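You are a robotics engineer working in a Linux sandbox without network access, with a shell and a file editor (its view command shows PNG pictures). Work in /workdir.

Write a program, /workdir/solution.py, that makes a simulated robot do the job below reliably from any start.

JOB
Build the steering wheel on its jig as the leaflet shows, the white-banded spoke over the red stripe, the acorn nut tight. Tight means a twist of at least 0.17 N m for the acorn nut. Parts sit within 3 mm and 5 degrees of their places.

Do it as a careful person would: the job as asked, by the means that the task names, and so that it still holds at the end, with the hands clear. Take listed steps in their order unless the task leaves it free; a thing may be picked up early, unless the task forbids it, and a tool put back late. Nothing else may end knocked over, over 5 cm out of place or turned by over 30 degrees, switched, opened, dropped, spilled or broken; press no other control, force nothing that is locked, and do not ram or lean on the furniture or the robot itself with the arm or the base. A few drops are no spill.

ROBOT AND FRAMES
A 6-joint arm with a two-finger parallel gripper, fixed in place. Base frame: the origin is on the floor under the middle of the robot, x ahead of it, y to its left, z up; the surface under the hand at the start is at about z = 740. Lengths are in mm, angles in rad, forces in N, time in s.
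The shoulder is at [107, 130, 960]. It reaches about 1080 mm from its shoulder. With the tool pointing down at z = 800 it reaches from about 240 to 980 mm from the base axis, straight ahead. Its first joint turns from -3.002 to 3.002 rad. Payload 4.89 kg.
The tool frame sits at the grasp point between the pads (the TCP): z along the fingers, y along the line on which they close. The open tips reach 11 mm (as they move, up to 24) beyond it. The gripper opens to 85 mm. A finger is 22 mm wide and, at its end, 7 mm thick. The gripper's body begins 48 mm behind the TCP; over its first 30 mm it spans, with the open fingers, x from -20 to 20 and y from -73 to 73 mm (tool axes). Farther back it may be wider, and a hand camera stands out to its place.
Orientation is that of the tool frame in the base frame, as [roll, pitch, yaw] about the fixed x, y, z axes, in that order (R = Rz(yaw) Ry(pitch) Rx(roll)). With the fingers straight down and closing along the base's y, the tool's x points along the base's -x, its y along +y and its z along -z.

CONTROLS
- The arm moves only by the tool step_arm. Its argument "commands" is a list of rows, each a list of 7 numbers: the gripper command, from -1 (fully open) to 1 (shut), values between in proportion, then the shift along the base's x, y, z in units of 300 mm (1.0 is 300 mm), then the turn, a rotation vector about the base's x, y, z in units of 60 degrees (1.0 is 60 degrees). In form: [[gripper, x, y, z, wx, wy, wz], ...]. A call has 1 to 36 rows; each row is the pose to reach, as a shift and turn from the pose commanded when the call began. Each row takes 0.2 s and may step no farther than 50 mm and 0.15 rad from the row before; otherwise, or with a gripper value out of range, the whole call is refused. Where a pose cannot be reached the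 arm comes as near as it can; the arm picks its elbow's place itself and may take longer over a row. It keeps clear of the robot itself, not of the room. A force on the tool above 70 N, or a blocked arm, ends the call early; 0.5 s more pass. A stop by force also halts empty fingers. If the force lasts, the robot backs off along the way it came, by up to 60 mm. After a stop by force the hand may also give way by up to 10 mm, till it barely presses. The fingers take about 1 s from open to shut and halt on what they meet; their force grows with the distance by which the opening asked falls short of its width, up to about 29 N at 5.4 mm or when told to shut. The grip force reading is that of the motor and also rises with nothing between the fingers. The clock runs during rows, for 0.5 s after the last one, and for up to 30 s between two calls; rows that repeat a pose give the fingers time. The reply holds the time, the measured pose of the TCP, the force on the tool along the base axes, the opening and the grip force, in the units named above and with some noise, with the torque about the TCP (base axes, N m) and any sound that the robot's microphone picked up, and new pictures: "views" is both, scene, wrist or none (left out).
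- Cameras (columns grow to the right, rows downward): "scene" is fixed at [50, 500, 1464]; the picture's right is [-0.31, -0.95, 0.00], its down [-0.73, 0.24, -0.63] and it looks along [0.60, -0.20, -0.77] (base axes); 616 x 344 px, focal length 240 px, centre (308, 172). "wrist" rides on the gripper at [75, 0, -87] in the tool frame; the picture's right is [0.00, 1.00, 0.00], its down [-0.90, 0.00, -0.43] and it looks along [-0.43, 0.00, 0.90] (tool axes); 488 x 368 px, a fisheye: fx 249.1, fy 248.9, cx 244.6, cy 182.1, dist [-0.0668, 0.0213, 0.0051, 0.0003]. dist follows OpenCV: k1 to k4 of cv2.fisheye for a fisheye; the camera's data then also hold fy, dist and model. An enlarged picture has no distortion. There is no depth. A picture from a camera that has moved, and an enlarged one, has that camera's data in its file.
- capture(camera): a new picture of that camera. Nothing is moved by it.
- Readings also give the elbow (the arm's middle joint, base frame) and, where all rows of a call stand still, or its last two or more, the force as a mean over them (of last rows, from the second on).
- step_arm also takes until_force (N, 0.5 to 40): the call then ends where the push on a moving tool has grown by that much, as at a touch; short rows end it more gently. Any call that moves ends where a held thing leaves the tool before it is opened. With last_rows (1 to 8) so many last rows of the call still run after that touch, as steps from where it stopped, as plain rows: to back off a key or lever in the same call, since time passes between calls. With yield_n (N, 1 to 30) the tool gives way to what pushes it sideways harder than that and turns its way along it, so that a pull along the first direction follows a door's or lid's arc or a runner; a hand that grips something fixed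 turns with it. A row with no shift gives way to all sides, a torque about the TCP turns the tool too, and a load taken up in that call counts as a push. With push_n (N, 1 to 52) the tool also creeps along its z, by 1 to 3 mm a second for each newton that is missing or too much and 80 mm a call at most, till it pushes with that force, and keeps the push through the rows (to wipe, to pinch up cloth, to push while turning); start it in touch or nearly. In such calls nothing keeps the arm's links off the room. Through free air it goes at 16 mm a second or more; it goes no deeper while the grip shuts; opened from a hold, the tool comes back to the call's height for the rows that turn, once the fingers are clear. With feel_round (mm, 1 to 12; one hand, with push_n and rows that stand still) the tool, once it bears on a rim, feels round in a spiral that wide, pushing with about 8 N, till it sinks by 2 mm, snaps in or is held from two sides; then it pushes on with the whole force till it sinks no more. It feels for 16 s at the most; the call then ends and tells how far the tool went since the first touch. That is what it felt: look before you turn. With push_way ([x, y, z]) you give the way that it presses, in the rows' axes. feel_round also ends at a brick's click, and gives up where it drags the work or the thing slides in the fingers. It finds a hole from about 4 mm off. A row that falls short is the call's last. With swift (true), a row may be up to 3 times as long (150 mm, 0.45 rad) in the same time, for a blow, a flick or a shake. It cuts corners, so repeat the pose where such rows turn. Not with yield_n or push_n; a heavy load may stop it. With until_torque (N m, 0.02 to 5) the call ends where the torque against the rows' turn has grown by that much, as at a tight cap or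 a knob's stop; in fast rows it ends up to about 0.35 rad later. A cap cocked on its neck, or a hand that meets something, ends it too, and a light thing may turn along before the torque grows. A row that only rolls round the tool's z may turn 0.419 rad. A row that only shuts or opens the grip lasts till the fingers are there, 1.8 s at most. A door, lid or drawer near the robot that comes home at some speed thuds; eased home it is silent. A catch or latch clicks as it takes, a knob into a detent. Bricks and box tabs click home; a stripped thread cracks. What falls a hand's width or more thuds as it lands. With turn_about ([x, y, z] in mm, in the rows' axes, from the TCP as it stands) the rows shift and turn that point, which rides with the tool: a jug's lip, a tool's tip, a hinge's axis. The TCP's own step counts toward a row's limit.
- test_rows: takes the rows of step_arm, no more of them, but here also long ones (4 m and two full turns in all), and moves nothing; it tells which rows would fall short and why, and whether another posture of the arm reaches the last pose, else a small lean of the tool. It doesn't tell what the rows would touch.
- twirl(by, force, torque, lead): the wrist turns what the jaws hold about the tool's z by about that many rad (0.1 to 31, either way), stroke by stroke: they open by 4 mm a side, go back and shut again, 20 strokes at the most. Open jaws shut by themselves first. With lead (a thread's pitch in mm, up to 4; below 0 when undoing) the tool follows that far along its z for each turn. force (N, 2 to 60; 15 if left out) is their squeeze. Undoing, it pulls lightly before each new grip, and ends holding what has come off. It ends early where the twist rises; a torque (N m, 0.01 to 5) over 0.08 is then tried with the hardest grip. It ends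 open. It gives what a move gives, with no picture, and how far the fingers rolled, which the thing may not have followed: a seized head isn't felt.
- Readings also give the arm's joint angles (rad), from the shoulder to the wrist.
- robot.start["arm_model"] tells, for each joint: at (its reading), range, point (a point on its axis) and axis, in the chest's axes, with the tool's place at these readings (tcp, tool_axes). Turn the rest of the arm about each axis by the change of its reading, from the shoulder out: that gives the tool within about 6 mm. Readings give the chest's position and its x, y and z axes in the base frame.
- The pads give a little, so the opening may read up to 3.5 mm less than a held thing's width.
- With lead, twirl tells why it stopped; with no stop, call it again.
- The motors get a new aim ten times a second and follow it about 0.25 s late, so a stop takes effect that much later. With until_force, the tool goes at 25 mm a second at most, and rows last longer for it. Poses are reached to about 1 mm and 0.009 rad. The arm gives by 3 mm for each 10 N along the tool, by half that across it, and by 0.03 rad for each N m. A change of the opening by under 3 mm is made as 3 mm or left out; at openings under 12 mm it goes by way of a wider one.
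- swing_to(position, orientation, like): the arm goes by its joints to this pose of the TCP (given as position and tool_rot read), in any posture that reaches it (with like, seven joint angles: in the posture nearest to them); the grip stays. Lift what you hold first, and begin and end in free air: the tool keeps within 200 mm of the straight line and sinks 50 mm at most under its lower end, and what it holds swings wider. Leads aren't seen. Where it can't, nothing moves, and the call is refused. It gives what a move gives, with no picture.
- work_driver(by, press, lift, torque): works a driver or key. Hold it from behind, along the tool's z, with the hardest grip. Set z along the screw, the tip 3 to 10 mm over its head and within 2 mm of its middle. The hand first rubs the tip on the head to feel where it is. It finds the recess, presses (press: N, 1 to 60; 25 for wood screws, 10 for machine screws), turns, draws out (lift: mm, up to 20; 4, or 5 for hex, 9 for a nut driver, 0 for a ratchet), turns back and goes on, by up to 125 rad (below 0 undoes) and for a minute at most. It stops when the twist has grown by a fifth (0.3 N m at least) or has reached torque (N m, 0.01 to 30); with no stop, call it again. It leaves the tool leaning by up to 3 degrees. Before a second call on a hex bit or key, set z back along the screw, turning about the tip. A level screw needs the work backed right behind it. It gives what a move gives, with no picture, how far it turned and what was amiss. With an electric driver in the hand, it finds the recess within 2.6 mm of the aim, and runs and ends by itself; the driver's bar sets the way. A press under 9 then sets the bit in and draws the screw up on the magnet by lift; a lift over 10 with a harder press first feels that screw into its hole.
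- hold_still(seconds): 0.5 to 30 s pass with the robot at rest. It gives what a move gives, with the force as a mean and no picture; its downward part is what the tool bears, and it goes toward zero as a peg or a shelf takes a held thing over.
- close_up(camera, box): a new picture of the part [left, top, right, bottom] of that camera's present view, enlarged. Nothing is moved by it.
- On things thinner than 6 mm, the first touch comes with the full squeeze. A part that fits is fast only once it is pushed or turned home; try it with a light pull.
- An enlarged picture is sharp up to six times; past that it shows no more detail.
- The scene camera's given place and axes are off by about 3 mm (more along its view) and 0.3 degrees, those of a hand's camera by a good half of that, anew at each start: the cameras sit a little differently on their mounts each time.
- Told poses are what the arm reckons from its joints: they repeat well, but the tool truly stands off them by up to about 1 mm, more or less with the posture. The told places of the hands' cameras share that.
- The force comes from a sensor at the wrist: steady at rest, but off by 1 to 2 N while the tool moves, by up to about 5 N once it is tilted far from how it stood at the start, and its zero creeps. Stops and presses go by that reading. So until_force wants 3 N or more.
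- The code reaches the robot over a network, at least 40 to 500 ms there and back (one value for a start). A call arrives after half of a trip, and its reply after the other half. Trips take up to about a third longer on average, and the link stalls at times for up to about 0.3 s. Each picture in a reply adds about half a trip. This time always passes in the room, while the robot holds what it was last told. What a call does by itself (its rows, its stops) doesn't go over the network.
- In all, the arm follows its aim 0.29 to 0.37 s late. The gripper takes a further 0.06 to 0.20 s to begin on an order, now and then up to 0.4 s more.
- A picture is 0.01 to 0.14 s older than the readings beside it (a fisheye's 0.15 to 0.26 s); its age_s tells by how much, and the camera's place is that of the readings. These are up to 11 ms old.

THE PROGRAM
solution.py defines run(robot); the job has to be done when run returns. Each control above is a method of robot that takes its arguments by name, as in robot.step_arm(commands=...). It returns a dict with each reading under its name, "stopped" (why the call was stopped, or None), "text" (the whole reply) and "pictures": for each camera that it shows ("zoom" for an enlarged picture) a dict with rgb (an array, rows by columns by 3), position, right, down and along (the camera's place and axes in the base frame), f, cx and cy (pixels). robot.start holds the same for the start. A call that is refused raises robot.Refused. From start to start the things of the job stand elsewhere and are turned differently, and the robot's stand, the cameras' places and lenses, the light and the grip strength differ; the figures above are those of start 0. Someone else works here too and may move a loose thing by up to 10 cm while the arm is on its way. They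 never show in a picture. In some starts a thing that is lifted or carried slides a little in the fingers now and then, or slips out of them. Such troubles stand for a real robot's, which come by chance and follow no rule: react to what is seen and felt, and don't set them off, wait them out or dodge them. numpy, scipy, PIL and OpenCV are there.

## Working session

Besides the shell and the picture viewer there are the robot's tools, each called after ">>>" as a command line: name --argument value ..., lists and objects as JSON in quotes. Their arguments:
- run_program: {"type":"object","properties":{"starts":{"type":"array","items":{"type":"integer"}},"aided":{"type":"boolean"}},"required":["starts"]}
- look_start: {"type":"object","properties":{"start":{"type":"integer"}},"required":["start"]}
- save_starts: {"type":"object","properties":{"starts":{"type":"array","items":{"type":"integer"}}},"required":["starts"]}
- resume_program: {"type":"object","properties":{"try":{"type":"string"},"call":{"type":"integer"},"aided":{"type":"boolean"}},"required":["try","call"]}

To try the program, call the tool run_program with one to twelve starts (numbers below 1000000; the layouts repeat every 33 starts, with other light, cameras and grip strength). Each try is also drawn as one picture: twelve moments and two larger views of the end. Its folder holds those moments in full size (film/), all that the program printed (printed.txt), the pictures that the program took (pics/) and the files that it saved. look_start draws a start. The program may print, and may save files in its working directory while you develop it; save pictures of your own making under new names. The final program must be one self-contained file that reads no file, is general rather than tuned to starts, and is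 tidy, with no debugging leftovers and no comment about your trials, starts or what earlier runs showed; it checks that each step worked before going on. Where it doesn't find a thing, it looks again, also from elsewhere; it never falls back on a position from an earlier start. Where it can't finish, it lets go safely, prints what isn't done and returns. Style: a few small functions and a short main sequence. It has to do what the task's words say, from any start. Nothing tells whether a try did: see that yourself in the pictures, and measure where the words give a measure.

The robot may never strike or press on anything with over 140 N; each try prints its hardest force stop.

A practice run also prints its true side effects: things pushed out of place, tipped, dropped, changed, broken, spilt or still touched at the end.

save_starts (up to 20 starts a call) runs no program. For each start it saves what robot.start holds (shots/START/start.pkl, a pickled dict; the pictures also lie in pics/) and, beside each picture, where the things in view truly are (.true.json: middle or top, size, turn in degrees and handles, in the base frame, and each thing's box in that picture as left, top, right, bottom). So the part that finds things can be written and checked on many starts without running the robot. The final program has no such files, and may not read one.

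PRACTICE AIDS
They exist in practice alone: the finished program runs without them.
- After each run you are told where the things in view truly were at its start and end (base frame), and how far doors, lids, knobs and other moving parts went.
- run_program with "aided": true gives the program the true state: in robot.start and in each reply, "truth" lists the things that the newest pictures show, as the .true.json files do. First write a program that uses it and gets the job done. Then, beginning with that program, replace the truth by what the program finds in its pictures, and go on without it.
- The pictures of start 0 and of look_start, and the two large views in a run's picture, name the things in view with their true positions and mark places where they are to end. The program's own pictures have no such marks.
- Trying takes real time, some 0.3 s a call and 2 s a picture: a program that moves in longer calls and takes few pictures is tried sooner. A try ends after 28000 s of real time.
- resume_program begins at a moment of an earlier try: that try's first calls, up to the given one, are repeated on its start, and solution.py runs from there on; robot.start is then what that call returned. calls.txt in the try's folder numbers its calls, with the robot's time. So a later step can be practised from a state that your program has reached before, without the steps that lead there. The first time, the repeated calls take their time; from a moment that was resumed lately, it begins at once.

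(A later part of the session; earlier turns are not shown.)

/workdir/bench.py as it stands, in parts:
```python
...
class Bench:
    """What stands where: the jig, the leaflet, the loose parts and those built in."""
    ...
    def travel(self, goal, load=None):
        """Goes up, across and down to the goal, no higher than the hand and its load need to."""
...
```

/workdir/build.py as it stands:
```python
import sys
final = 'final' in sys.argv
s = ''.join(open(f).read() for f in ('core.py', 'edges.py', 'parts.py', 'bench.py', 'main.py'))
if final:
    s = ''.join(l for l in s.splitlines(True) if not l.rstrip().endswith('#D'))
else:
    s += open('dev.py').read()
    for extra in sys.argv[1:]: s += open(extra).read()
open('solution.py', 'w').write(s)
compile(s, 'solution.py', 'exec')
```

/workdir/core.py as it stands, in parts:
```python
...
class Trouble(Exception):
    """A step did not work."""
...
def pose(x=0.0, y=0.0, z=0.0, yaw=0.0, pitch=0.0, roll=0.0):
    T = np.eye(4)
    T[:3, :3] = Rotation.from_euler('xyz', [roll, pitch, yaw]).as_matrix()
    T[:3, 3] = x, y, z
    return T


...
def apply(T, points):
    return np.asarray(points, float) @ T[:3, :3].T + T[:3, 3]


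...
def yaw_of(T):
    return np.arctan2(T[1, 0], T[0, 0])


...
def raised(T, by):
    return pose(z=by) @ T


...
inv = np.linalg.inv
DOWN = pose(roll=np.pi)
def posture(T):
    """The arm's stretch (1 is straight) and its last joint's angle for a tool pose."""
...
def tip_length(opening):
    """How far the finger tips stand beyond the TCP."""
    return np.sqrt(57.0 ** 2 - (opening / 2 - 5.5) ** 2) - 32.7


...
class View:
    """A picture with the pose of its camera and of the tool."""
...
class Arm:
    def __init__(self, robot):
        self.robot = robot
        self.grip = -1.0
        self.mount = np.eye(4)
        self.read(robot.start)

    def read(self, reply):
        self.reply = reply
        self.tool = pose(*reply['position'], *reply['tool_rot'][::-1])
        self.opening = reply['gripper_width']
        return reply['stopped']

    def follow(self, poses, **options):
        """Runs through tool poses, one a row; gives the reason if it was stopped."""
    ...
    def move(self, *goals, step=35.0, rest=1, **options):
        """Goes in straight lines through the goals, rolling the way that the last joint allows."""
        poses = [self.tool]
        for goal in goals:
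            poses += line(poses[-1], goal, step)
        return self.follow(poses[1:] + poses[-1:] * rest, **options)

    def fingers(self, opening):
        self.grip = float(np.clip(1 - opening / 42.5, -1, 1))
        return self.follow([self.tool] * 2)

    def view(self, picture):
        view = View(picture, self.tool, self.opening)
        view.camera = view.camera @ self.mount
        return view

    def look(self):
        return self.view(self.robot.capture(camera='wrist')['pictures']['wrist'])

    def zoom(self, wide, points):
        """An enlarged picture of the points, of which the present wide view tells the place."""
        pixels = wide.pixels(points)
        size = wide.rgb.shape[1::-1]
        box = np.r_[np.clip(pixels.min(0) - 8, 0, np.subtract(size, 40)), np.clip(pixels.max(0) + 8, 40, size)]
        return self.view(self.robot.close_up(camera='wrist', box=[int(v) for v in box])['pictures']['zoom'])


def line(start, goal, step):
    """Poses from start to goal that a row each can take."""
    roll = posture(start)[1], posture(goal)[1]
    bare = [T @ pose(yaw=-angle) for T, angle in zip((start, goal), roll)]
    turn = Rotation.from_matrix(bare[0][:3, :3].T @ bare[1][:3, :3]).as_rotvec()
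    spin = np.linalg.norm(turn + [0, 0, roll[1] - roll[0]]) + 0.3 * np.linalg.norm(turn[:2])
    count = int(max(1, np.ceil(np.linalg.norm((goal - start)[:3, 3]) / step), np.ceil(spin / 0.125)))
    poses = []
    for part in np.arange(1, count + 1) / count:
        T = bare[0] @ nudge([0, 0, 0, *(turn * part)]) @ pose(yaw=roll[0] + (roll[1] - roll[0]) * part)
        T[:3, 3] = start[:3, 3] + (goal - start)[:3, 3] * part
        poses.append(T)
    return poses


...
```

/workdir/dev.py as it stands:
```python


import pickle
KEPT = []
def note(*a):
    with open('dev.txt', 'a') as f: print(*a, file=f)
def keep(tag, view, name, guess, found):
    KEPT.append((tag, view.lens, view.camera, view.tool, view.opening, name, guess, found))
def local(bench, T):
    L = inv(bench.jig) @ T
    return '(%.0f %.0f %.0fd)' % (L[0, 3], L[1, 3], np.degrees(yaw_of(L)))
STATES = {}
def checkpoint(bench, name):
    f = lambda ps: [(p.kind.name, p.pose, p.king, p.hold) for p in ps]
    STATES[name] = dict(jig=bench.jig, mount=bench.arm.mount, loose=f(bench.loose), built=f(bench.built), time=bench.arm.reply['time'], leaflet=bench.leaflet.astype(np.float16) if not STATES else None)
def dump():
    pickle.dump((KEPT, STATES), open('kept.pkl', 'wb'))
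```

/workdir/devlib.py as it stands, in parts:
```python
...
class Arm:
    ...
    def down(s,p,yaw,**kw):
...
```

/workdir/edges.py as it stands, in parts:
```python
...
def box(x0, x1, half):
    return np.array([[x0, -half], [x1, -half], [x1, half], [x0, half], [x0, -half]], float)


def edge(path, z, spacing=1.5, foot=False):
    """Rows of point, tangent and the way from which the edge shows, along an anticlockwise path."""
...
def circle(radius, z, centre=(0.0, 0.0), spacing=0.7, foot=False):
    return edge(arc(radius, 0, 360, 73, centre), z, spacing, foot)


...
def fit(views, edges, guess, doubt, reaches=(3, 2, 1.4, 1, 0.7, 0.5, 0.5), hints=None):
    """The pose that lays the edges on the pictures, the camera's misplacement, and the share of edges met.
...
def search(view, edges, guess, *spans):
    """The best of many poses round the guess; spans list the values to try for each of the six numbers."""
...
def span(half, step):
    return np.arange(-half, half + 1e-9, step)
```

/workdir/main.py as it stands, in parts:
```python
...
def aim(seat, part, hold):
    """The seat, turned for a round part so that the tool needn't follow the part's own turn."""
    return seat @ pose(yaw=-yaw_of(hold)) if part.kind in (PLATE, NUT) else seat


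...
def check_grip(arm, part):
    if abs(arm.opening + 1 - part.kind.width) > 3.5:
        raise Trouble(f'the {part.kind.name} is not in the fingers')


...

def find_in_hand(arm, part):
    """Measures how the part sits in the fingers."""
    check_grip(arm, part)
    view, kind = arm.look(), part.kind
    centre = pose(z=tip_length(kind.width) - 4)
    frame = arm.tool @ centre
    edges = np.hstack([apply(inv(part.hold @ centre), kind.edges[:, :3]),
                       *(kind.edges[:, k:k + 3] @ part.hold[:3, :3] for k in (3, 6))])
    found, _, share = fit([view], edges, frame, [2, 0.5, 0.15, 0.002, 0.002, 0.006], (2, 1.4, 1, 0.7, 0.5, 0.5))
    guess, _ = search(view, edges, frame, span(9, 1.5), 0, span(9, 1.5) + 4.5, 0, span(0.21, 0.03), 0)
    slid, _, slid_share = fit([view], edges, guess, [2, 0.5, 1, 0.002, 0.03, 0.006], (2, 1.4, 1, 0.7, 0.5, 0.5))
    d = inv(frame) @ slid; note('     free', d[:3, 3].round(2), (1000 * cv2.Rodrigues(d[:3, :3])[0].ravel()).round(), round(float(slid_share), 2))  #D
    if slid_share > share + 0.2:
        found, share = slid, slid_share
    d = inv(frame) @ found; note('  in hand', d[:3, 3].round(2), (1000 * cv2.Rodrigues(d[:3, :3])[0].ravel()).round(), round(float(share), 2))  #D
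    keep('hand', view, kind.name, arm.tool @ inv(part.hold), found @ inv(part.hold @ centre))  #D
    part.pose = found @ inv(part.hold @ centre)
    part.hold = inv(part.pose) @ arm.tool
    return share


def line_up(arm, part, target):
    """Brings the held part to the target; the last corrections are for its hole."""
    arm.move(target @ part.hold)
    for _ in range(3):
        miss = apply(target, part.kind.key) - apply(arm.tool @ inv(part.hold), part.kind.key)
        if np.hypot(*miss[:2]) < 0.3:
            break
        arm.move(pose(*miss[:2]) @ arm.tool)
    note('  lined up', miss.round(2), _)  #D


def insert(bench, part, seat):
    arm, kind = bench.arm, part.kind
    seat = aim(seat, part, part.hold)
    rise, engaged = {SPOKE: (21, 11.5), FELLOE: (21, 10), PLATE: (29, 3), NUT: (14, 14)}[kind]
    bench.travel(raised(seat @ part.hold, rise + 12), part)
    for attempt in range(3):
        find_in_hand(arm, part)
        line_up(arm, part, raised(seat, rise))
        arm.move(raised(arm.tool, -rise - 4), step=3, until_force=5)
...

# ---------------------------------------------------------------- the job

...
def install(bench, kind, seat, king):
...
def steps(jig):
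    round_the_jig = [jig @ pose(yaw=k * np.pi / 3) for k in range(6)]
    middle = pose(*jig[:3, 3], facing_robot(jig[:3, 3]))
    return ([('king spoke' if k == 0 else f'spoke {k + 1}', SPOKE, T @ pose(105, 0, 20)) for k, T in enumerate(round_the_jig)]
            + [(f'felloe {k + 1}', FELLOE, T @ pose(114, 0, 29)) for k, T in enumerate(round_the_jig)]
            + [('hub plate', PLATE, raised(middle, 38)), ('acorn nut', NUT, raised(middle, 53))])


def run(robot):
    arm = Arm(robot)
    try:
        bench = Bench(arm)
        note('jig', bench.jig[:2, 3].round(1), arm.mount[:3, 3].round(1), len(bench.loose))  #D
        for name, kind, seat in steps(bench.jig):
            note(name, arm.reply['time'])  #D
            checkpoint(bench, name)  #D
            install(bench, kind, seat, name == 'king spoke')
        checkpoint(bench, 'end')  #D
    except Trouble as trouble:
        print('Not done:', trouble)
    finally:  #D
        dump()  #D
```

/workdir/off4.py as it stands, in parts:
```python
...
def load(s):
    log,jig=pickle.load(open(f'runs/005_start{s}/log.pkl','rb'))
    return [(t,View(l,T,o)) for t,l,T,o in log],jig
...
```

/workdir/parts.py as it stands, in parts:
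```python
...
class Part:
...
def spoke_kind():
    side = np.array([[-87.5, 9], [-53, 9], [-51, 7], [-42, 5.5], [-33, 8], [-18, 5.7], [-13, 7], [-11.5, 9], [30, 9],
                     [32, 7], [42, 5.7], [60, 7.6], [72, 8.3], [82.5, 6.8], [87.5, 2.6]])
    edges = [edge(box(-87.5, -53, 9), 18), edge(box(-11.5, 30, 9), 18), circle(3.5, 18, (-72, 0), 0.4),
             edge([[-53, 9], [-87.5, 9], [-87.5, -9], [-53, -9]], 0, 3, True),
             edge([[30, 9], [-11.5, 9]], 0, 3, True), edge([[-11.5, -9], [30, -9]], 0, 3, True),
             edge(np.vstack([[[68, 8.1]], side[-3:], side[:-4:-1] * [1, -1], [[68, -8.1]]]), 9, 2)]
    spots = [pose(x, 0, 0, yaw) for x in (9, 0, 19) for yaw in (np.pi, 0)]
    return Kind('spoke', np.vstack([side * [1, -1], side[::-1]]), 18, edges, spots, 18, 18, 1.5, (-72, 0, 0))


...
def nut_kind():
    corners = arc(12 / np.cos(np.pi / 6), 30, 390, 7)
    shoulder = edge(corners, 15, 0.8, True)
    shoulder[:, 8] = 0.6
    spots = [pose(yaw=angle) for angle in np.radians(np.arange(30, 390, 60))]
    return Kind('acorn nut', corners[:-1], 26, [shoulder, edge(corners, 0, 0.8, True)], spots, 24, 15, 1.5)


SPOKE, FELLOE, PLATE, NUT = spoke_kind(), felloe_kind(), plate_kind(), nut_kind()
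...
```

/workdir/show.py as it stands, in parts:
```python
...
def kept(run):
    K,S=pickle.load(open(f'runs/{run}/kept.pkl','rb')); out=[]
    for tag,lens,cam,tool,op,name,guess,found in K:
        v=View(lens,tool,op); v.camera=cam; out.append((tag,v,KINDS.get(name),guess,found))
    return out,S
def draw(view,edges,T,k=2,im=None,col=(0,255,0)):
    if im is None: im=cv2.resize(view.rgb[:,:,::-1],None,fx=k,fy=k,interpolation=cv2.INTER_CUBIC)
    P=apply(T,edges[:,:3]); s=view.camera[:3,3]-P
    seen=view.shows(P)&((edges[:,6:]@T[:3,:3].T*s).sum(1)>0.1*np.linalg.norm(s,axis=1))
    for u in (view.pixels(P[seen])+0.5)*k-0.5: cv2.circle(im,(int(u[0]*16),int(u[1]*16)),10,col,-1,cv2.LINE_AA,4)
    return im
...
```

View /workdir/m.png

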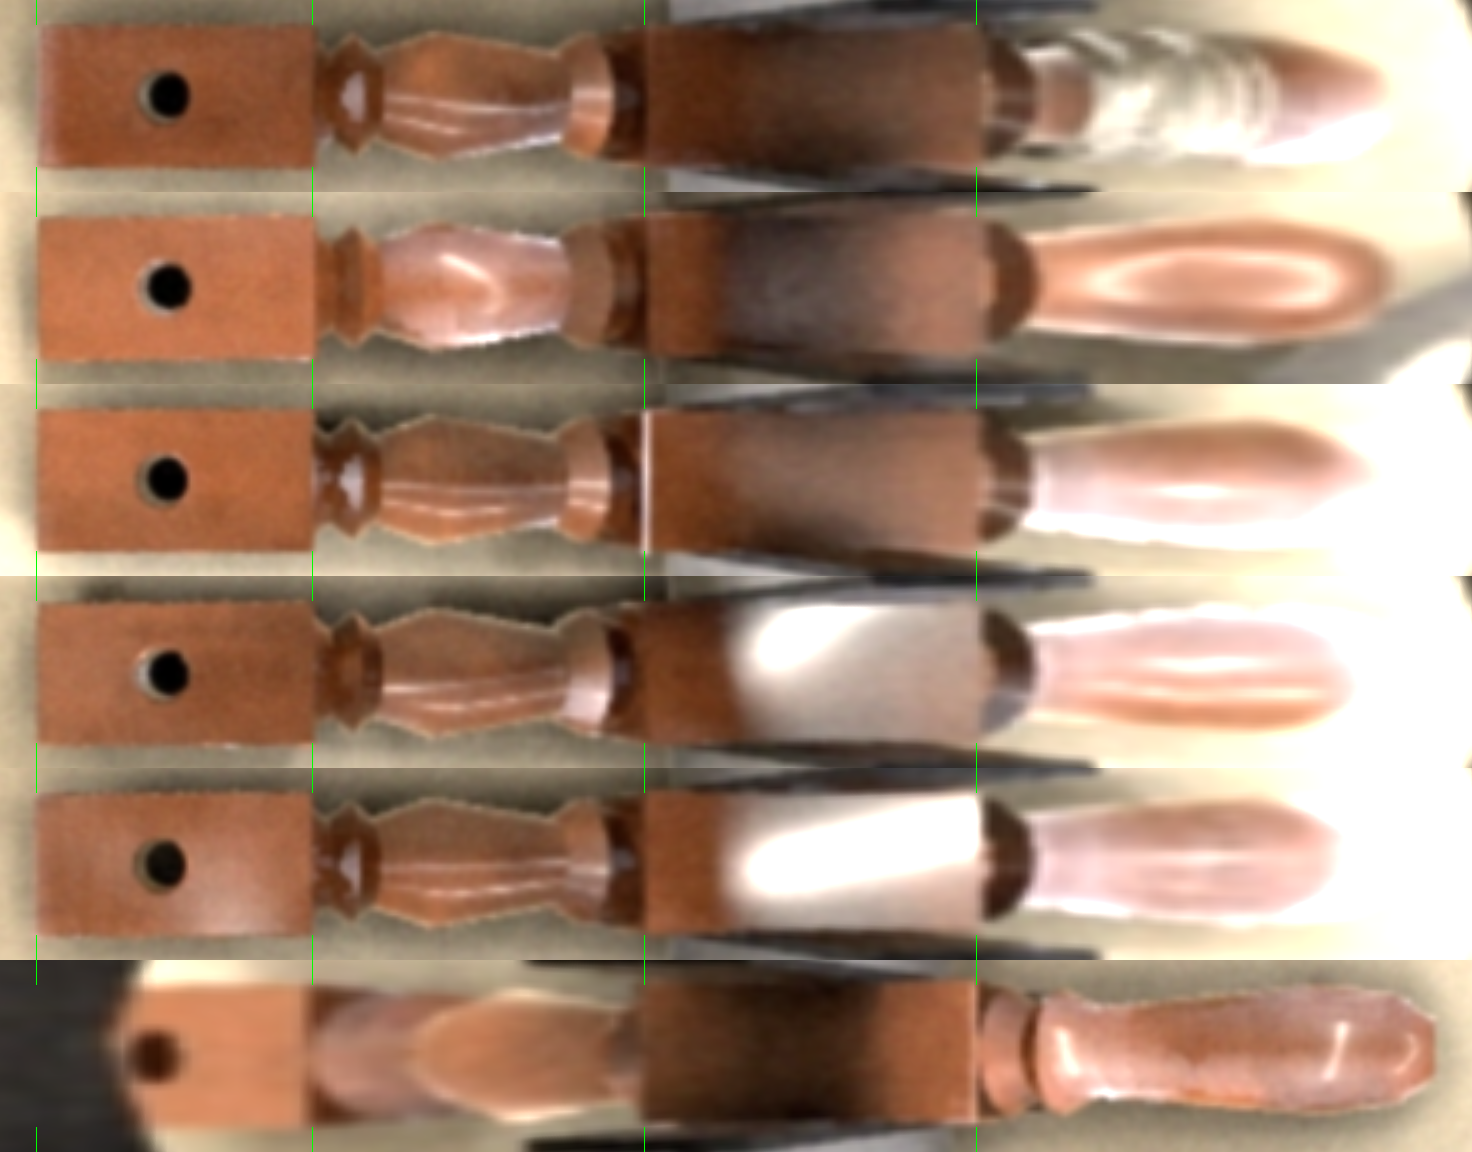

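```bash
cd /workdir && python - <<'EOF'
s=open('parts.py').read()
s=s.replace("edges = [edge(box(-87.5, -53, 9), 18), edge(box(-11.5, 30, 9), 18), circle(3.5, 18, (-72, 0), 0.4),",
            "edges = [edge(box(-87.4, -53, 8.85), 18), edge(box(-11.4, 30.2, 8.85), 18), circle(3.3, 18, (-72, 0), 0.8),")
open('parts.py','w').write(s)
s=open('main.py').read()
a=s.index("def find_in_hand("); b=s.index("def line_up")
s=s[:a]+'''def find_in_hand(arm, part):
    """Measures how the part sits in the fingers: as it did, slid between them, or slid and swung."""
    check_grip(arm, part)
    view, kind = arm.look(), part.kind
    pads = pose(z=tip_length(kind.width) - 6)
    frame, to_pads = arm.tool @ pads, inv(part.hold @ pads)
    edges = np.hstack([apply(to_pads, kind.edges[:, :3]), *(kind.edges[:, k:k + 3] @ to_pads[:3, :3].T for k in (3, 6))])
    slides = span(9, 1.5), 0, span(9, 1.5) + 4.5, 0
    results = []
    for handicap, guess, sink, swing in ((0, frame, 0.15, 0.002),
                                         (0.07, search(view, edges, frame, *slides, 0, 0)[0], 1, 0.004),
                                         (0.2, search(view, edges, frame, *slides, span(0.24, 0.03), 0)[0], 1, 0.03)):
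        found, _, share = fit([view], edges, guess, [2, 0.5, sink, 0.002, swing, 0.006], (2, 1.4, 1, 0.7, 0.5, 0.5))
        results.append((share - handicap, share, found))
    _, share, found = max(results, key=lambda result: result[0])
    d = inv(frame) @ found; note('  in hand', d[:3, 3].round(1), (1000 * cv2.Rodrigues(d[:3, :3])[0].ravel()).round(), *(f'{r[1]:.2f}' for r in results))  #D
    keep('hand', view, kind.name, arm.tool @ inv(part.hold), found @ to_pads)  #D
    part.pose = found @ to_pads
    part.hold = inv(part.pose) @ arm.tool
    return share


'''+s[b:]
a=s.index("def insert("); b=s.index("# ---------------------------------------------------------------- the job")
s=s[:a]+'''def work_in(arm, reach=1.6):
    """Circles the tool under a light push, so that the held part finds its way down."""
    turns = np.arange(1, 25)
    radii = reach * np.minimum(np.minimum(turns / 12, 1), (24 - turns) / 4)
    start = arm.tool
    arm.follow([pose(r * np.cos(k * np.pi / 4), r * np.sin(k * np.pi / 4)) @ start for k, r in zip(turns, radii)], push_n=4)
    note('  worked in', (arm.tool - start)[:3, 3].round(1), arm.reply['contact_force'], arm.reply['stopped'])  #D


def height_over(seat, arm, part):
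    """How far the held part's middle or its hole is above the seat."""
    return apply(inv(seat) @ arm.tool @ inv(part.hold), [(0, 0, 0), part.kind.key])[:, 2].max()


def engage(bench, part, seat):
    """Lowers the held part onto its pin, dowels or stud."""
    arm, kind = bench.arm, part.kind
    rise, engaged = {SPOKE: (21, 11.5), FELLOE: (21, 9.5), PLATE: (29, 3), NUT: (14, 14)}[kind]
    bench.travel(raised(seat @ part.hold, rise + 12), part)
    for _ in range(3):
        find_in_hand(arm, part)
        line_up(arm, part, raised(seat, rise))
        arm.move(raised(arm.tool, -rise - 4), step=3, until_force=5)
        note('  down', (inv(seat) @ arm.tool @ inv(part.hold))[:3, 3].round(1), bool(arm.reply['stopped']))  #D
        if height_over(seat, arm, part) > engaged:
            work_in(arm)
        find_in_hand(arm, part)
        if height_over(seat, arm, part) < engaged:
            return
        arm.move(raised(arm.tool, rise - height_over(seat, arm, part) + 4))
    raise Trouble(f'the {kind.name} does not go into its place')


def press_home(arm, part, seat):
    """Lets the engaged part go and presses on its top; if it hangs, takes it again and works it in."""
    kind = part.kind
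    press = seat @ pose(*kind.spots[0][:2, 3], kind.height + tip_length(0), yaw_of(part.hold)) @ DOWN
    part.hold = None
    for _ in range(4):
        arm.fingers(kind.width + 10)
        arm.move(raised(arm.tool, press[2, 3] + 14 - arm.tool[2, 3]), raised(press, 14))
        arm.fingers(0)
        arm.move(raised(press, -6), step=3, until_force=10)
        proud = (arm.tool - press)[2, 3]
        note('  pressed', round(proud, 1), bool(arm.reply['stopped']))  #D
        if abs(proud + 0.5) < 1.5:
            return
        arm.move(raised(arm.tool, 4))
        arm.fingers(kind.width + 10)
        arm.move(raised(press, proud - 7), step=3, until_force=5)
        arm.fingers(0)
        check_grip(arm, part)
        work_in(arm)
    raise Trouble(f'the {kind.name} does not go home')


def insert(bench, part, seat):
    arm, kind = bench.arm, part.kind
    seat = aim(seat, part, part.hold)
    engage(bench, part, seat)
    if kind is NUT:
        checkpoint(bench, 'nut on')  #D
        return
    if kind is not PLATE:
        press_home(arm, part, seat)
    else:
        arm.fingers(kind.width + 14)
    arm.grip = -1.0
    arm.move(raised(arm.tool, 45))
    view = arm.look()
    found, _, share = fit([view], kind.edges, seat, [2, 2, 1, 0.01, 0.01, 0.02])
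    off = inv(seat) @ found
    note('  sits', off[:3, 3].round(1), (1000 * cv2.Rodrigues(off[:3, :3])[0].ravel()).round(), round(float(share), 2))  #D
    keep('seated', view, kind.name, seat, found)  #D
    part.pose, part.hold = seat, None
    bench.loose.remove(part)
    bench.built.append(part)


'''+s[b:]
s=s.replace('''        bench = Bench(arm)
''','''        bench = Bench(arm)
''').replace("for name, kind, seat in steps(bench.jig):","for name, kind, seat in steps(bench.jig)[len(bench.built):]:")
open('main.py','w').write(s)
EOF
cat > res.py <<'EOF'
"""res.py RUN NAME: writes resume.py that restores the bench at that checkpoint; prints the call to resume from"""
import sys,pickle,base64,zlib
run,name=sys.argv[1:3]
K,S=pickle.load(open(f'runs/{run}/kept.pkl','rb'))
st=dict(S[name]); st['leaflet']=list(S.values())[0]['leaflet']
calls=[l.split() for l in open(f'runs/{run}/calls.txt')]
print('call',[c[0] for c in calls if c[0].isdigit() and abs(float(c[1])-st['time'])<0.06])
open('resume.py','w').write(f'''
import base64, zlib
_ST = pickle.loads(zlib.decompress(base64.b64decode({base64.b64encode(zlib.compress(pickle.dumps(st)))!r})))
def _restore(self, arm):
    kinds = {{k.name: k for k in (SPOKE, FELLOE, PLATE, NUT)}}
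    def parts(rows):
        out = []
        for n, T, king, hold in rows:
            p = Part(kinds[n], T); p.king, p.hold = king, hold; out.append(p)
        return out
    self.arm, self.jig, self.leaflet = arm, _ST['jig'], _ST['leaflet'].astype(float)
    arm.mount = _ST['mount']; self.loose, self.built = parts(_ST['loose']), parts(_ST['built'])
    arm.grip = 1.0 if any(p.hold is not None for p in self.loose) else 1 - arm.opening / 42.5 if arm.opening < 84 else -1.0
Bench.__init__ = _restore
''')
EOF
python res.py 010_start3 'spoke 5'; python build.py resume.py
```

```text
call ['113']
```

>>> resume_program --try "010_start3" --call 113

```text
start 3: the program ran to its end; ended at 590 s after 234 calls; force stops 0; side effects: wh nut is still touched; picture: runs/013_start3/film.png
truly, at the start (base frame, mm): king spoke middle [213.0, 507.0, 749.0], turned 113.0 degrees; wheel spoke middle [301.0, 357.0, 749.0], turned -140.0 degrees; wheel spoke middle [270.0, 566.0, 749.0], turned 130.0 degrees; wheel spoke middle [405.0, 634.0, 749.0], turned 171.0 degrees; wheel spoke middle [495.0, 516.0, 749.0], turned -126.0 degrees; wheel spoke middle [107.0, 480.0, 749.0], turned 147.0 degrees; rim felloe middle [552.0, 26.0, 749.0], turned 70.0 degrees; rim felloe middle [685.0, -87.0, 749.0], turned 57.0 degrees; rim felloe middle [634.0, 80.0, 749.0], turned 47.0 degrees; rim felloe middle [756.0, -50.0, 749.0], turned 45.0 degrees; rim felloe middle [698.0, 111.0, 749.0], turned 46.0 degrees; rim felloe middle [858.0, -3.0, 749.0], turned -8.0 degrees; hub plate middle [748.0, 269.0, 748.0], turned 108.0 degrees; acorn nut middle [896.0, 159.0, 753.0], turned 62.0 degrees
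truly, at the end (base frame, mm): king spoke middle [585.0, 373.0, 769.0], turned 45.0 degrees; wheel spoke middle [409.0, 326.0, 769.0], turned 165.0 degrees; wheel spoke middle [436.0, 224.0, 769.0], turned -135.0 degrees; wheel spoke middle [538.0, 197.0, 769.0], turned -75.0 degrees; wheel spoke middle [483.0, 400.0, 769.0], turned 105.0 degrees; wheel spoke middle [612.0, 272.0, 769.0], turned -15.0 degrees; rim felloe middle [407.0, 326.0, 778.0], turned 165.0 degrees; rim felloe middle [538.0, 195.0, 778.0], turned -76.0 degrees; rim felloe middle [587.0, 375.0, 778.0], turned 45.0 degrees; rim felloe middle [435.0, 222.0, 778.0], turned -135.0 degrees; rim felloe middle [482.0, 402.0, 778.0], turned 105.0 degrees; rim felloe middle [614.0, 271.0, 778.0], turned -14.0 degrees; hub plate middle [510.0, 298.0, 786.0], turned 172.0 degrees; acorn nut middle [508.0, 298.0, 817.0], turned 49.0 degrees; leaflet middle [824.0, 517.0, 873.0], turned -43.0 degrees
```

```bash
cd /workdir; cat runs/013_start3/dev.txt | grep -v "approach\|gripped\|lined" | cut -c1-100
```

```text
jig [509.9 298.6] [-1.1  1.1 -4.5] 10
spoke 5 199.4
  in hand [ 0.4 -0.3 -0. ] [-0. -0. -1.] 0.72 0.71 0.72
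  in hand [ 1.4  0.  -0.1] [-0.  0.  1.] 0.78 0.78 0.79
  down [-0.5  0.8  6.5] True
  in hand [-0.  -0.9 -0. ] [-0.  0.  3.] 0.81 0.72 0.74
  pressed -0.6 True
  sits [-0.  -0.4 -0.1] [ 1. -0. -6.] 0.79
spoke 6 250.7
  in hand [ 0.4 -0.3 -0. ] [-0. -0.  2.] 0.73 0.74 0.79
  in hand [1.7 0.1 1.5] [ 0. -1. -1.] 0.51 0.70 0.83
  down [0.  0.3 5.8] True
  in hand [-0.2 -0.  -0. ] [-0. -0. -3.] 0.74 0.68 0.77
  pressed -0.5 True
  sits [ 0.2 -0.2  0.4] [-1. -5.  5.] 0.71
felloe 1 293.0
  in hand [-0.1  1.  -0. ] [0. 0. 1.] 0.79 0.79 0.80
  in hand [ 0. -0. -0.] [ 0. -1.  0.] 0.84 0.84 0.84
  down [ 1.   0.2 15.8] True
  worked in [-0.1 -0.7 -8.8] [-0.2, -0.8, 1.0] None
  in hand [0.2 0.1 0. ] [0. 0. 1.] 0.84 0.84 0.84
  pressed -0.6 True
  sits [0.7 0.1 0.2] [-2.  1.  0.] 0.79
felloe 2 332.4
  in hand [ 0.3  1.  -0. ] [0. 0. 3.] 0.83 0.81 0.80
  in hand [-0.5  0.8  0. ] [0. 0. 1.] 0.86 0.82 0.75
  down [0.5 0.7 6.9] True
  in hand [0.  0.1 0. ] [-0.  0.  0.] 0.86 0.86 0.86
  pressed -0.4 True
  sits [ 0.1  0.3 -0.2] [-1.  1. -4.] 0.81
felloe 3 368.8
  in hand [ 0.1  0.7 -0. ] [ 0. -0.  3.] 0.86 0.88 0.85
  in hand [-1.4  0.4 -0. ] [ 0. -0.  1.] 0.84 0.85 0.85
  down [-0.4 -0.1  7.1] True
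  in hand [ 0.2 -0.1 -0. ] [ 0. -1. -3.] 0.89 0.89 0.90
  pressed -0.5 True
  sits [-1.3  0.1 -0.3] [ 1. -0.  3.] 0.82
felloe 4 402.2
  in hand [ 0.3 -0.9 -0.1] [-0. -1.  7.] 0.83 0.78 0.82
  in hand [2. 0. 0.] [ 0. -0. -0.] 0.86 0.87 0.87
  down [ 0.6 -0.5  6.8] True
  in hand [-0.5  0.  -0. ] [-0.  0.  0.] 0.82 0.87 0.84
  pressed -0.6 True
  sits [0.4 0.6 0.1] [1. 1. 2.] 0.84
felloe 5 442.0
  in hand [-0.   0.7 -0. ] [ 0.  0. -0.] 0.81 0.82 0.80
  in hand [-1.  -0.7 -0. ] [-0. -1. -2.] 0.82 0.84 0.71
  down [-0.3  0.2  7. ] True
  in hand [-0.1 -0.1 -0.1] [ 0. -1. -3.] 0.80 0.84 0.85
  pressed -0.4 True
  sits [-0.2  0.2  0.3] [-4.  1. -5.] 0.86
felloe 6 479.8
  in hand [ 0.3 -0.2  0. ] [-0. -0. -1.] 0.83 0.83 0.80
  in hand [-0.2  0.1 -0. ] [ 0. -0.  1.] 0.81 0.81 0.82
  down [-0.3  0.   8.9] True
  in hand [ 0.   0.2 -0. ] [ 0. -0. -2.] 0.85 0.84 0.85
  pressed -0.7 True
  sits [-0.7  1.1  0.6] [-5.  0. 19.] 0.82
hub plate 515.3
  survey
  in hand [-0.1  0.3 -0. ] [ 0.  0. -0.] 0.75 0.76 0.77
  in hand [-0.6  0.9 -0. ] [0. 0. 0.] 0.80 0.77 0.78
  down [-0.4  0.3  0.3] True
  in hand [ 0.2 -0.2  0. ] [-0.  0. -0.] 0.70 0.71 0.69
  sits [-0.6  0.3  0. ] [ 2. -4. -0.] 0.73
acorn nut 564.6
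  in hand [-1.5  0.7  3.4] [ 0. -1.  0.] 0.74 0.91 0.49
  in hand [-0.2  0.   0. ] [ 0. -0.  0.] 0.70 0.52 0.66
  down [-0.8  0.1  8. ] True
  in hand [0.3 0.2 0. ] [ 0. -0.  0.] 0.97 0.78 0.68
```

```bash
cd /workdir && cat > t9.py <<'EOF'
exec(open('show.py').read().split("if __name__")[0])
K,S=kept('013_start3'); R=[inv(k[1].tool)@k[1].camera for k in K]; M=np.median(R,0)
for i,(k,r) in enumerate(zip(K,R)):
    d=r@inv(M)
    if np.abs(d[:3,3]).max()>.35: print(i,k[0],d[:3,3].round(1),(1000*cv2.Rodrigues(d[:3,:3])[0].ravel()).round(),k[1].lens.get('age_s'))
print(K[0][1].lens.keys(),len(K)); print(open('runs/013_start3/dev.txt').read().split('felloe 6')[1])
EOF
python t9.py; python show.py 013_start3 33 35 37 38
```

```text
0 hand [-1.1 -0.5  0.2] [-1. -2.  0.] 0.259
1 hand [ 0.4 -0.4 -0.1] [ 2. -0.  0.] 0.237
2 hand [ 0.3 -0.9  0. ] [ 1. -0.  1.] 0.237
3 seated [ 0.6 -0.4 -0.1] [ 1. -1.  1.] 0.246
4 hand [-1.4  0.1 -0.3] [-2. -1. -0.] 0.261
5 hand [ 0.4  0.5 -0.2] [-0.  1. -1.] 0.251
10 hand [ 0.4 -0.   0.1] [-0.  0.  1.] 0.256
11 seated [ 0.4  0.1 -0.2] [ 1.  0. -0.] 0.25
12 hand [ 0.5 -0.2 -0.3] [ 1.  1. -0.] 0.242
13 hand [-0.2  0.6  0.1] [-0.  1. -0.] 0.242
14 hand [-0.   0.7  0.1] [-1. -0. -0.] 0.259
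15 seated [-0.1  0.7 -0. ] [-0.  0. -1.] 0.259
16 hand [0.4 0.4 0. ] [0. 1. 1.] 0.231
17 hand [-1.   0.8  0.2] [ 0. -0.  1.] 0.255
18 hand [-0.8  0.6 -0.1] [-1. -0. -1.] 0.254
19 seated [-0.9  0.3  0.1] [-3.  1.  1.] 0.238
20 hand [-1.4 -0.3 -0.2] [-0.  0.  0.] 0.245
21 hand [ 0.6 -0.3  0. ] [ 2. -1. -1.] 0.254
25 hand [-0.6 -0.6 -0.3] [ 1. -2. -0.] 0.26
26 hand [-1.1 -0.8 -0.1] [ 1. -2. -0.] 0.238
27 seated [-0.9 -0.8 -0.3] [-0. -3.  0.] 0.257
28 hand [ 0.  -0.9  0.3] [-0. -1.  0.] 0.236
29 hand [-0.1 -0.8  0.1] [2. 0. 1.] 0.243
30 hand [ 0.  -0.6 -0.1] [ 0.  0. -1.] 0.261
31 seated [ 0.2 -0.9 -0.3] [ 0. -0. -1.] 0.244
32 hand [ 0.4 -0.1 -0. ] [-0.  1.  0.] 0.237
33 hand [-0.4  0.8  0.1] [ 0.  1. -1.] 0.26
34 hand [-0.3  0.7  0.1] [ 0.  0. -1.] 0.23
35 seated [-0.4  0.6 -0.1] [ 0.  1. -1.] 0.236
36 hand [-0.2  0.7  0.1] [-0. -1.  0.] 0.252
37 hand [-0.3  0.6 -0.3] [-1.  1.  1.] 0.249
38 hand [-0.2  0.8 -0.1] [-0.  1. -0.] 0.243
dict_keys(['position', 'right', 'down', 'along', 'f', 'cx', 'cy', 'fy', 'dist', 'model', 'age_s', 'rgb']) 39
 479.8
 approach felloe (36 -464 -53d) direct [-0.  0. 25.] 50
 approach felloe (36 -464 -53d) direct [-0.  0. 25.] 50
  gripped 32.3 23.8 [-0.3, 0.4, 0.5]
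  in hand [ 0.3 -0.2  0. ] [-0. -0. -1.] 0.83 0.83 0.80
  in hand [-0.2  0.1 -0. ] [ 0. -0.  1.] 0.81 0.81 0.82
  lined up [-0.6  -0.11 -0.59] 2
  down [-0.3  0.   8.9] True
  in hand [ 0.   0.2 -0. ] [ 0. -0. -2.] 0.85 0.84 0.85
  pressed -0.7 True
  sits [-0.7  1.1  0.6] [-5.  0. 19.] 0.82
hub plate 515.3
  survey
 approach hub plate (146 -189 -0d) direct [-0.  0. 28.] 54
 approach hub plate (147 -188 1d) direct [-0.  0. 28.] 54
  gripped 36.0 24.0 [-1.2, 0.2, 0.8]
  in hand [-0.1  0.3 -0. ] [ 0.  0. -0.] 0.75 0.76 0.77
  in hand [-0.6  0.9 -0. ] [0. 0. 0.] 0.80 0.77 0.78
  lined up [ 0.21 -0.33  0.45] 2
  down [-0.4  0.3  0.3] True
  in hand [ 0.2 -0.2  0. ] [-0.  0. -0.] 0.70 0.71 0.69
  sits [-0.6  0.3  0. ] [ 2. -4. -0.] 0.73
acorn nut 564.6
 approach acorn nut (173 -370 19d) direct [-0. -0. 25.] 42
 approach acorn nut (174 -371 18d) direct [-0. -0. 25.] 42
  gripped 24.1 23.5 [-0.1, 0.4, 1.0]
  in hand [-1.5  0.7  3.4] [ 0. -1.  0.] 0.74 0.91 0.49
  in hand [-0.2  0.   0. ] [ 0. -0.  0.] 0.70 0.52 0.66
  lined up [-0.09  0.17 -0.04] 2
  down [-0.8  0.1  8. ] True
  in hand [0.3 0.2 0. ] [ 0. -0.  0.] 0.97 0.78 0.68
```

View /workdir/m.png

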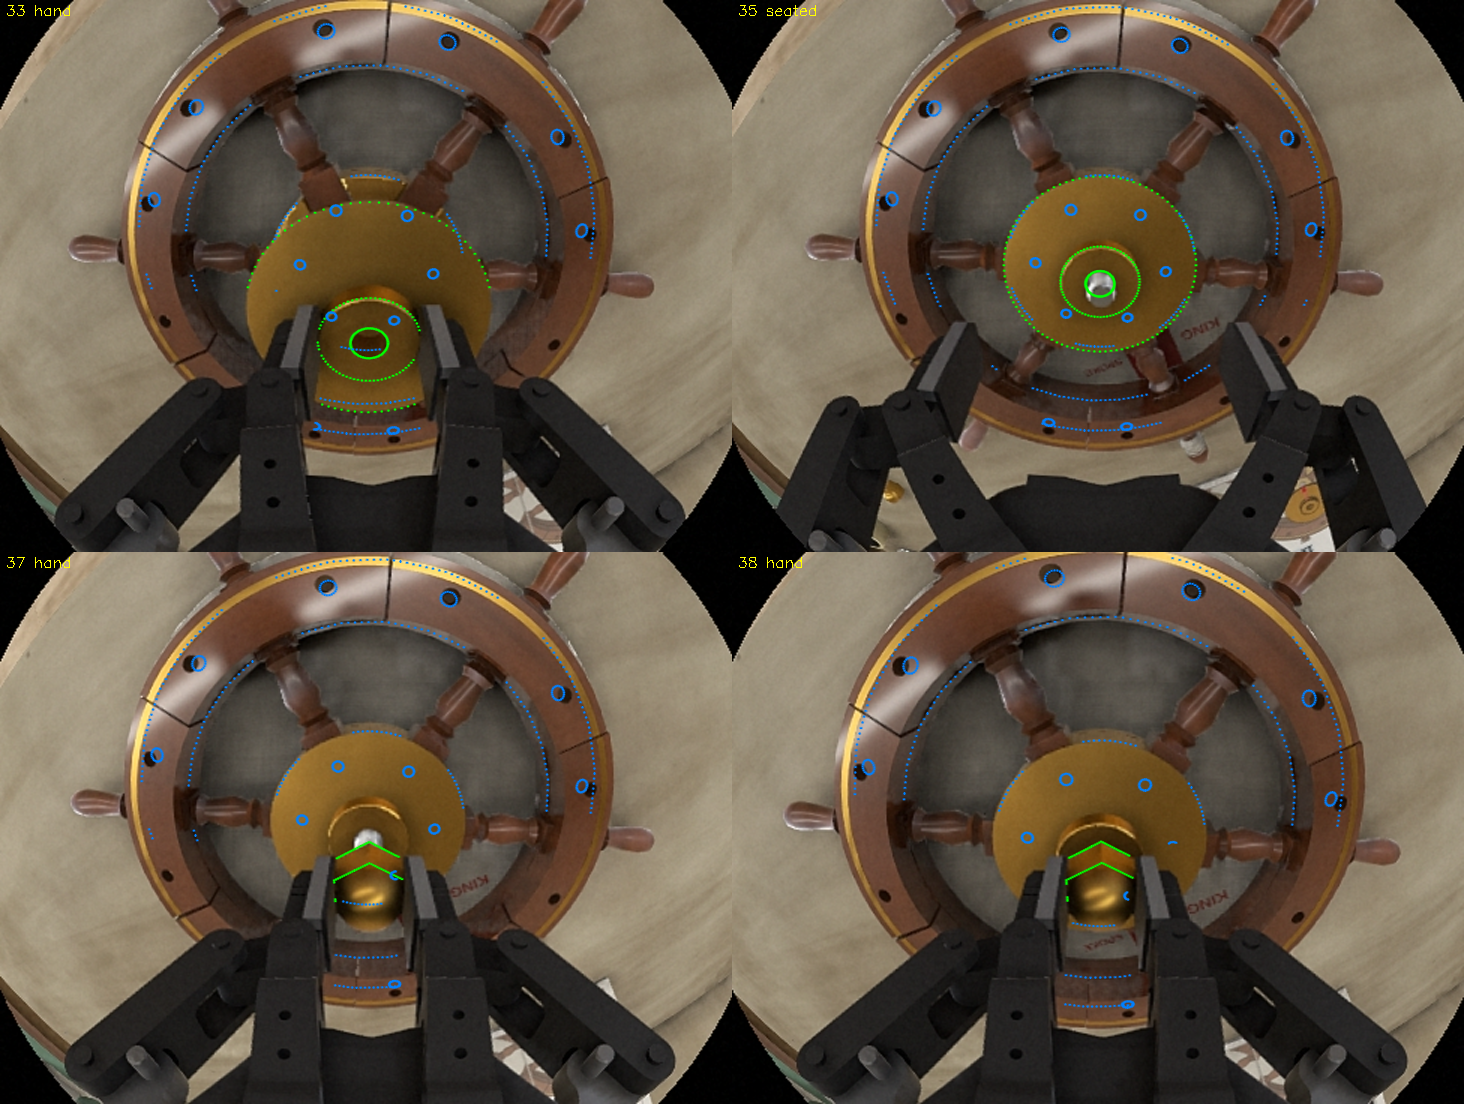

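```bash
cd /workdir && python res.py 013_start3 'acorn nut'; python res.py 013_start3 'nut on'; tail -22 runs/013_start3/calls.txt | tr '\n' ';'; cat > t10.py <<'EOF'
exec(open('show.py').read().split("if __name__")[0])
K,S=kept('013_start3'); ims=[]
for i in (36,37,38):
    tag,v,kind,g,f=K[i]; k=8
    im=cv2.resize(v.rgb[:,:,::-1],None,fx=k,fy=k,interpolation=cv2.INTER_CUBIC); im=cv2.convertScaleAbs(im,alpha=1.5)
    draw(v,kind.edges,g,k,im); ims.append(im[1400:2100,1720:2220])
cv2.imwrite('m.png',np.hstack(ims))
EOF
python t10.py
```

```text
call ['330']
call ['346']
326 557.8 s step_arm;327 560.9 s step_arm;328 561.1 s capture;329 563.2 s step_arm;330 564.6 s step_arm;331 564.8 s capture;332 568.7 s step_arm;333 569.9 s step_arm;334 570.0 s capture;335 572.4 s step_arm;336 573.6 s step_arm;337 575.9 s step_arm;338 577.7 s step_arm;339 577.9 s capture;340 579.5 s step_arm;341 583.5 s step_arm;342 583.7 s capture;343 585.3 s step_arm;344 586.5 s step_arm;345 587.7 s step_arm;346 589.2 s step_arm;347 589.4 s capture;
```

View /workdir/m.png

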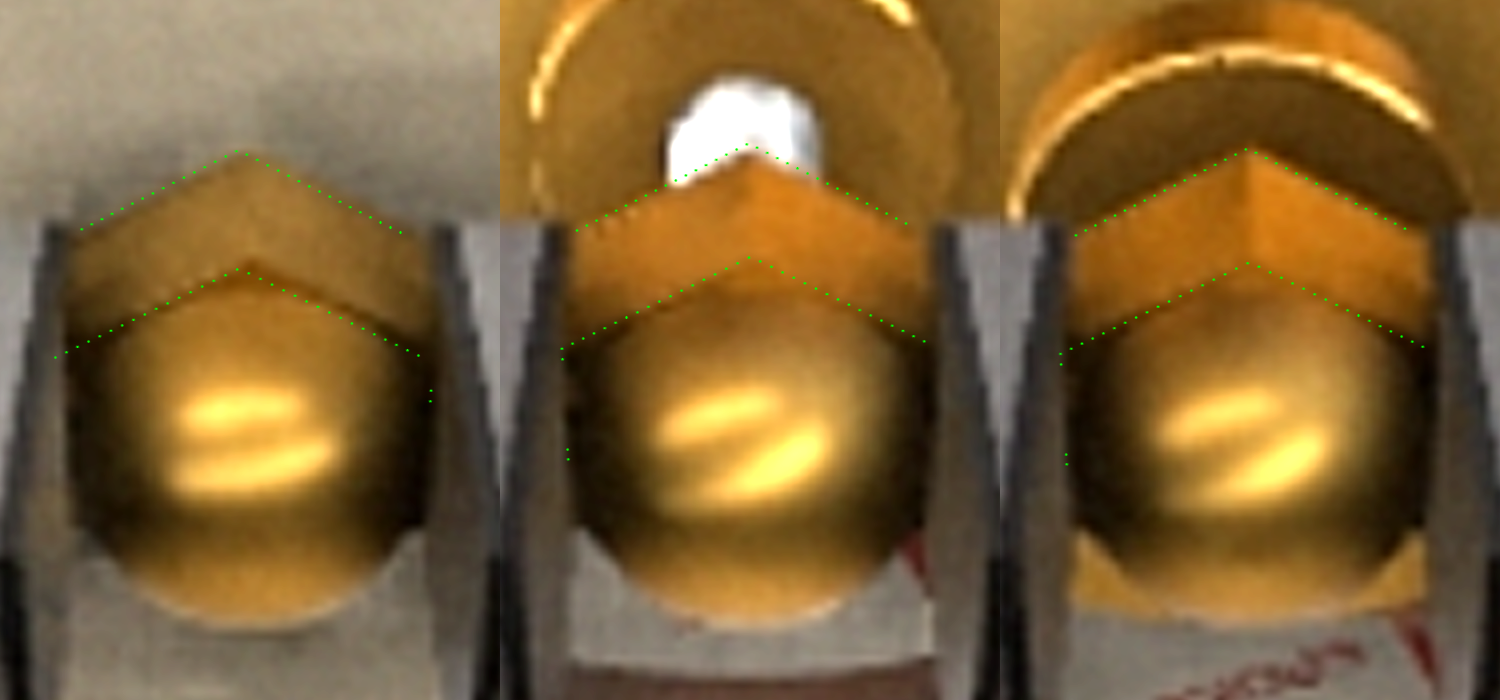

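```bash
cd /workdir && cat > exp_nut.py <<'EOF'

def run(robot):
    arm = Arm(robot); arm.grip = 1.0
    T = arm.tool.copy()
    def rep(tag): r = arm.reply; print(tag, (arm.tool - T)[:3, 3].round(1), round(posture(arm.tool)[1], 2), r['gripper_width'], r['contact_force'], r['wrist_torque'], round(r['time']), r['stopped'])
    def text(): print('   ', [l for l in arm.reply['text'].split('\n') if l.split(':')[0] not in ('time','position','tool_rot','contact_force','wrist_torque','gripper_width','finger_force','joint angles','elbow','chest position','chest axes')], [k for k in arm.reply if k not in robot.start])
    arm.follow([arm.tool] * 3, push_n=10, feel_round=4); rep('feel'); text()
    for k in range(3):
        arm.read(robot.twirl(by=12.5, force=20, torque=0.3, lead=1.75)); rep('twirl'); text()
    print(robot.capture(camera='wrist').keys())
EOF
python build.py exp_nut.py
```

```text
(no output)
```

>>> resume_program --try "013_start3" --call 346

```text
start 3: the program ran to its end; ended at 616 s after 5 calls; force stops 0; side effects: none; picture: runs/014_start3/film.png
truly, at the start (base frame, mm): king spoke middle [213.0, 507.0, 749.0], turned 113.0 degrees; wheel spoke middle [301.0, 357.0, 749.0], turned -140.0 degrees; wheel spoke middle [270.0, 566.0, 749.0], turned 130.0 degrees; wheel spoke middle [405.0, 634.0, 749.0], turned 171.0 degrees; wheel spoke middle [495.0, 516.0, 749.0], turned -126.0 degrees; wheel spoke middle [107.0, 480.0, 749.0], turned 147.0 degrees; rim felloe middle [552.0, 26.0, 749.0], turned 70.0 degrees; rim felloe middle [685.0, -87.0, 749.0], turned 57.0 degrees; rim felloe middle [634.0, 80.0, 749.0], turned 47.0 degrees; rim felloe middle [756.0, -50.0, 749.0], turned 45.0 degrees; rim felloe middle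 [698.0, 111.0, 749.0], turned 46.0 degrees; rim felloe middle [858.0, -3.0, 749.0], turned -8.0 degrees; hub plate middle [748.0, 269.0, 748.0], turned 108.0 degrees; acorn nut middle [896.0, 159.0, 753.0], turned 62.0 degrees
truly, at the end (base frame, mm): king spoke middle [585.0, 372.0, 769.0], turned 45.0 degrees; wheel spoke middle [409.0, 326.0, 769.0], turned 165.0 degrees; wheel spoke middle [436.0, 224.0, 769.0], turned -135.0 degrees; wheel spoke middle [538.0, 197.0, 769.0], turned -75.0 degrees; wheel spoke middle [483.0, 400.0, 769.0], turned 105.0 degrees; wheel spoke middle [106.0, 482.0, 749.0], turned 147.0 degrees; rim felloe middle [406.0, 326.0, 778.0], turned 165.0 degrees; rim felloe middle [685.0, -87.0, 749.0], turned 57.0 degrees; rim felloe middle [587.0, 375.0, 778.0], turned 45.0 degrees; rim felloe middle [749.0, -44.0, 749.0], turned 40.0 degrees; rim felloe middle [483.0, 402.0, 778.0], turned 105.0 degrees; hub plate middle [748.0, 269.0, 748.0], turned 108.0 degrees; acorn nut middle [896.0, 159.0, 753.0], turned 62.0 degrees; leaflet middle [824.0, 517.0, 873.0], turned -43.0 degrees
feel [  2.8  -1.9 -37.9] -2.38 0.0 [2.7, 2.6, 8.9] [-0.08, -0.08, 0.04] 609 None
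    ['mean force: [0.26, 1.33, 7.54]', "joints allow a turn about the tool's z of: [5.411, -0.524]", 'the tool went since the first touch: [2.9, -2.7, 0.0]'] ['mean force', 'the tool went since the first touch']
twirl [  2.7  -2.  -37.7] -2.38 0.0 [-0.3, 0.2, 0.7] [-0.03, -0.02, 0.01] 612 the jaws are shut, and hold nothing
    ['mean force: [0.39, 0.55, 2.01]', 'fingers rolled: 0.0', 'strokes: 0', 'stopped: the jaws are shut, and hold nothing'] ['mean force', 'fingers rolled', 'strokes']
twirl [  2.7  -2.  -37.7] -2.38 0.0 [0.0, 0.0, 0.7] [-0.01, 0.01, 0.01] 614 the jaws are shut, and hold nothing
    ['mean force: [0.04, 0.29, 0.61]', 'fingers rolled: 0.0', 'strokes: 0', 'stopped: the jaws are shut, and hold nothing'] ['mean force', 'fingers rolled', 'strokes']
twirl [  2.7  -2.  -37.7] -2.38 0.0 [0.3, 0.3, 0.5] [-0.04, 0.04, 0.01] 616 the jaws are shut, and hold nothing
    ['mean force: [0.05, 0.28, 0.59]', 'fingers rolled: 0.0', 'strokes: 0', 'stopped: the jaws are shut, and hold nothing'] ['mean force', 'fingers rolled', 'strokes']
dict_keys(['stopped', 'text', 'taken', 'pictures'])
```

```bash
cd /workdir && python - <<'EOF'
s=open('parts.py').read()
s=s.replace("shoulder = edge(corners, 15, 0.8, True)","shoulder = edge(corners, 14, 0.8, True)").replace("spots, 24, 15, 1.5)","spots, 24, 14, 1.5)")
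open('parts.py','w').write(s)
s=open('core.py').read()
s=s.replace('''        self.mount = np.eye(4)
        self.read(robot.start)
''','''        self.mount = np.eye(4)
        self.eyes, self.drift = [], np.eye(4)
        self.read(robot.start)
''')
s=s.replace("self.tool = pose(*reply['position'], *reply['tool_rot'][::-1])","self.tool = self.drift @ pose(*reply['position'], *reply['tool_rot'][::-1])")
a=s.index("    def view(self, picture):"); b=s.index("def line(start")
s=s[:a]+'''    def look(self):
        """A picture from the hand camera. The tool's told place is shifted to agree with the camera's."""
        view = View(self.robot.capture(camera='wrist')['pictures']['wrist'], None, self.opening)
        told = inv(self.drift) @ self.tool
        if len(self.eyes) < 9:
            self.eyes.append(apply(inv(told), view.camera[:3, 3]))
        else:
            self.drift = pose(*(view.camera[:3, 3] - apply(told, np.mean(self.eyes, 0))))
        self.tool = view.tool = self.drift @ told
        view.camera = view.camera @ self.mount
        return view


'''+s[b:]
open('core.py','w').write(s)
s=open('dev.py').read()
s=s.replace("mount=bench.arm.mount,","mount=bench.arm.mount, eyes=bench.arm.eyes,")
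open('dev.py','w').write(s)
s=open('res.py').read()
s=s.replace("arm.mount = _ST['mount'];","arm.mount = _ST['mount']; arm.eyes = _ST['eyes'];")
open('res.py','w').write(s)
EOF
cat > exp_nut.py <<'EOF'

def run(robot):
    arm = Arm(robot); bench = Bench(arm); S = steps(bench.jig)
    note(np.round(arm.eyes, 1).tolist())
    try:
        checkpoint(bench, 'go')
        for name, kind, seat in S[-2:]: install(bench, kind, seat, False)
    finally: dump()
    T = arm.tool.copy()
    def nut(): 
        t = robot.capture(camera='wrist')['truth']; t = t['things'] if isinstance(t, dict) else t
        return [(np.round(x['centre'] - bench.jig[:3, 3], 1).tolist(), x['yaw'], x['tilt']) for x in t if 'nut' in x['name']]
    def rep(tag): r = arm.reply; note(tag, (arm.tool - T)[:3, 3].round(1), round(posture(arm.tool)[1], 2), r['gripper_width'], r['contact_force'], r['wrist_torque'], round(r['time']), r['stopped'], {k: r[k] for k in r if k not in robot.start}, nut())
    rep('on')
    arm.follow([arm.tool] * 3, push_n=10, feel_round=3); rep('feel')
    for k in range(3):
        arm.read(robot.twirl(by=12.5, force=20, torque=0.3, lead=1.75)); rep('twirl')
EOF
python build.py exp_nut.py
```

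```text
(no output)
```

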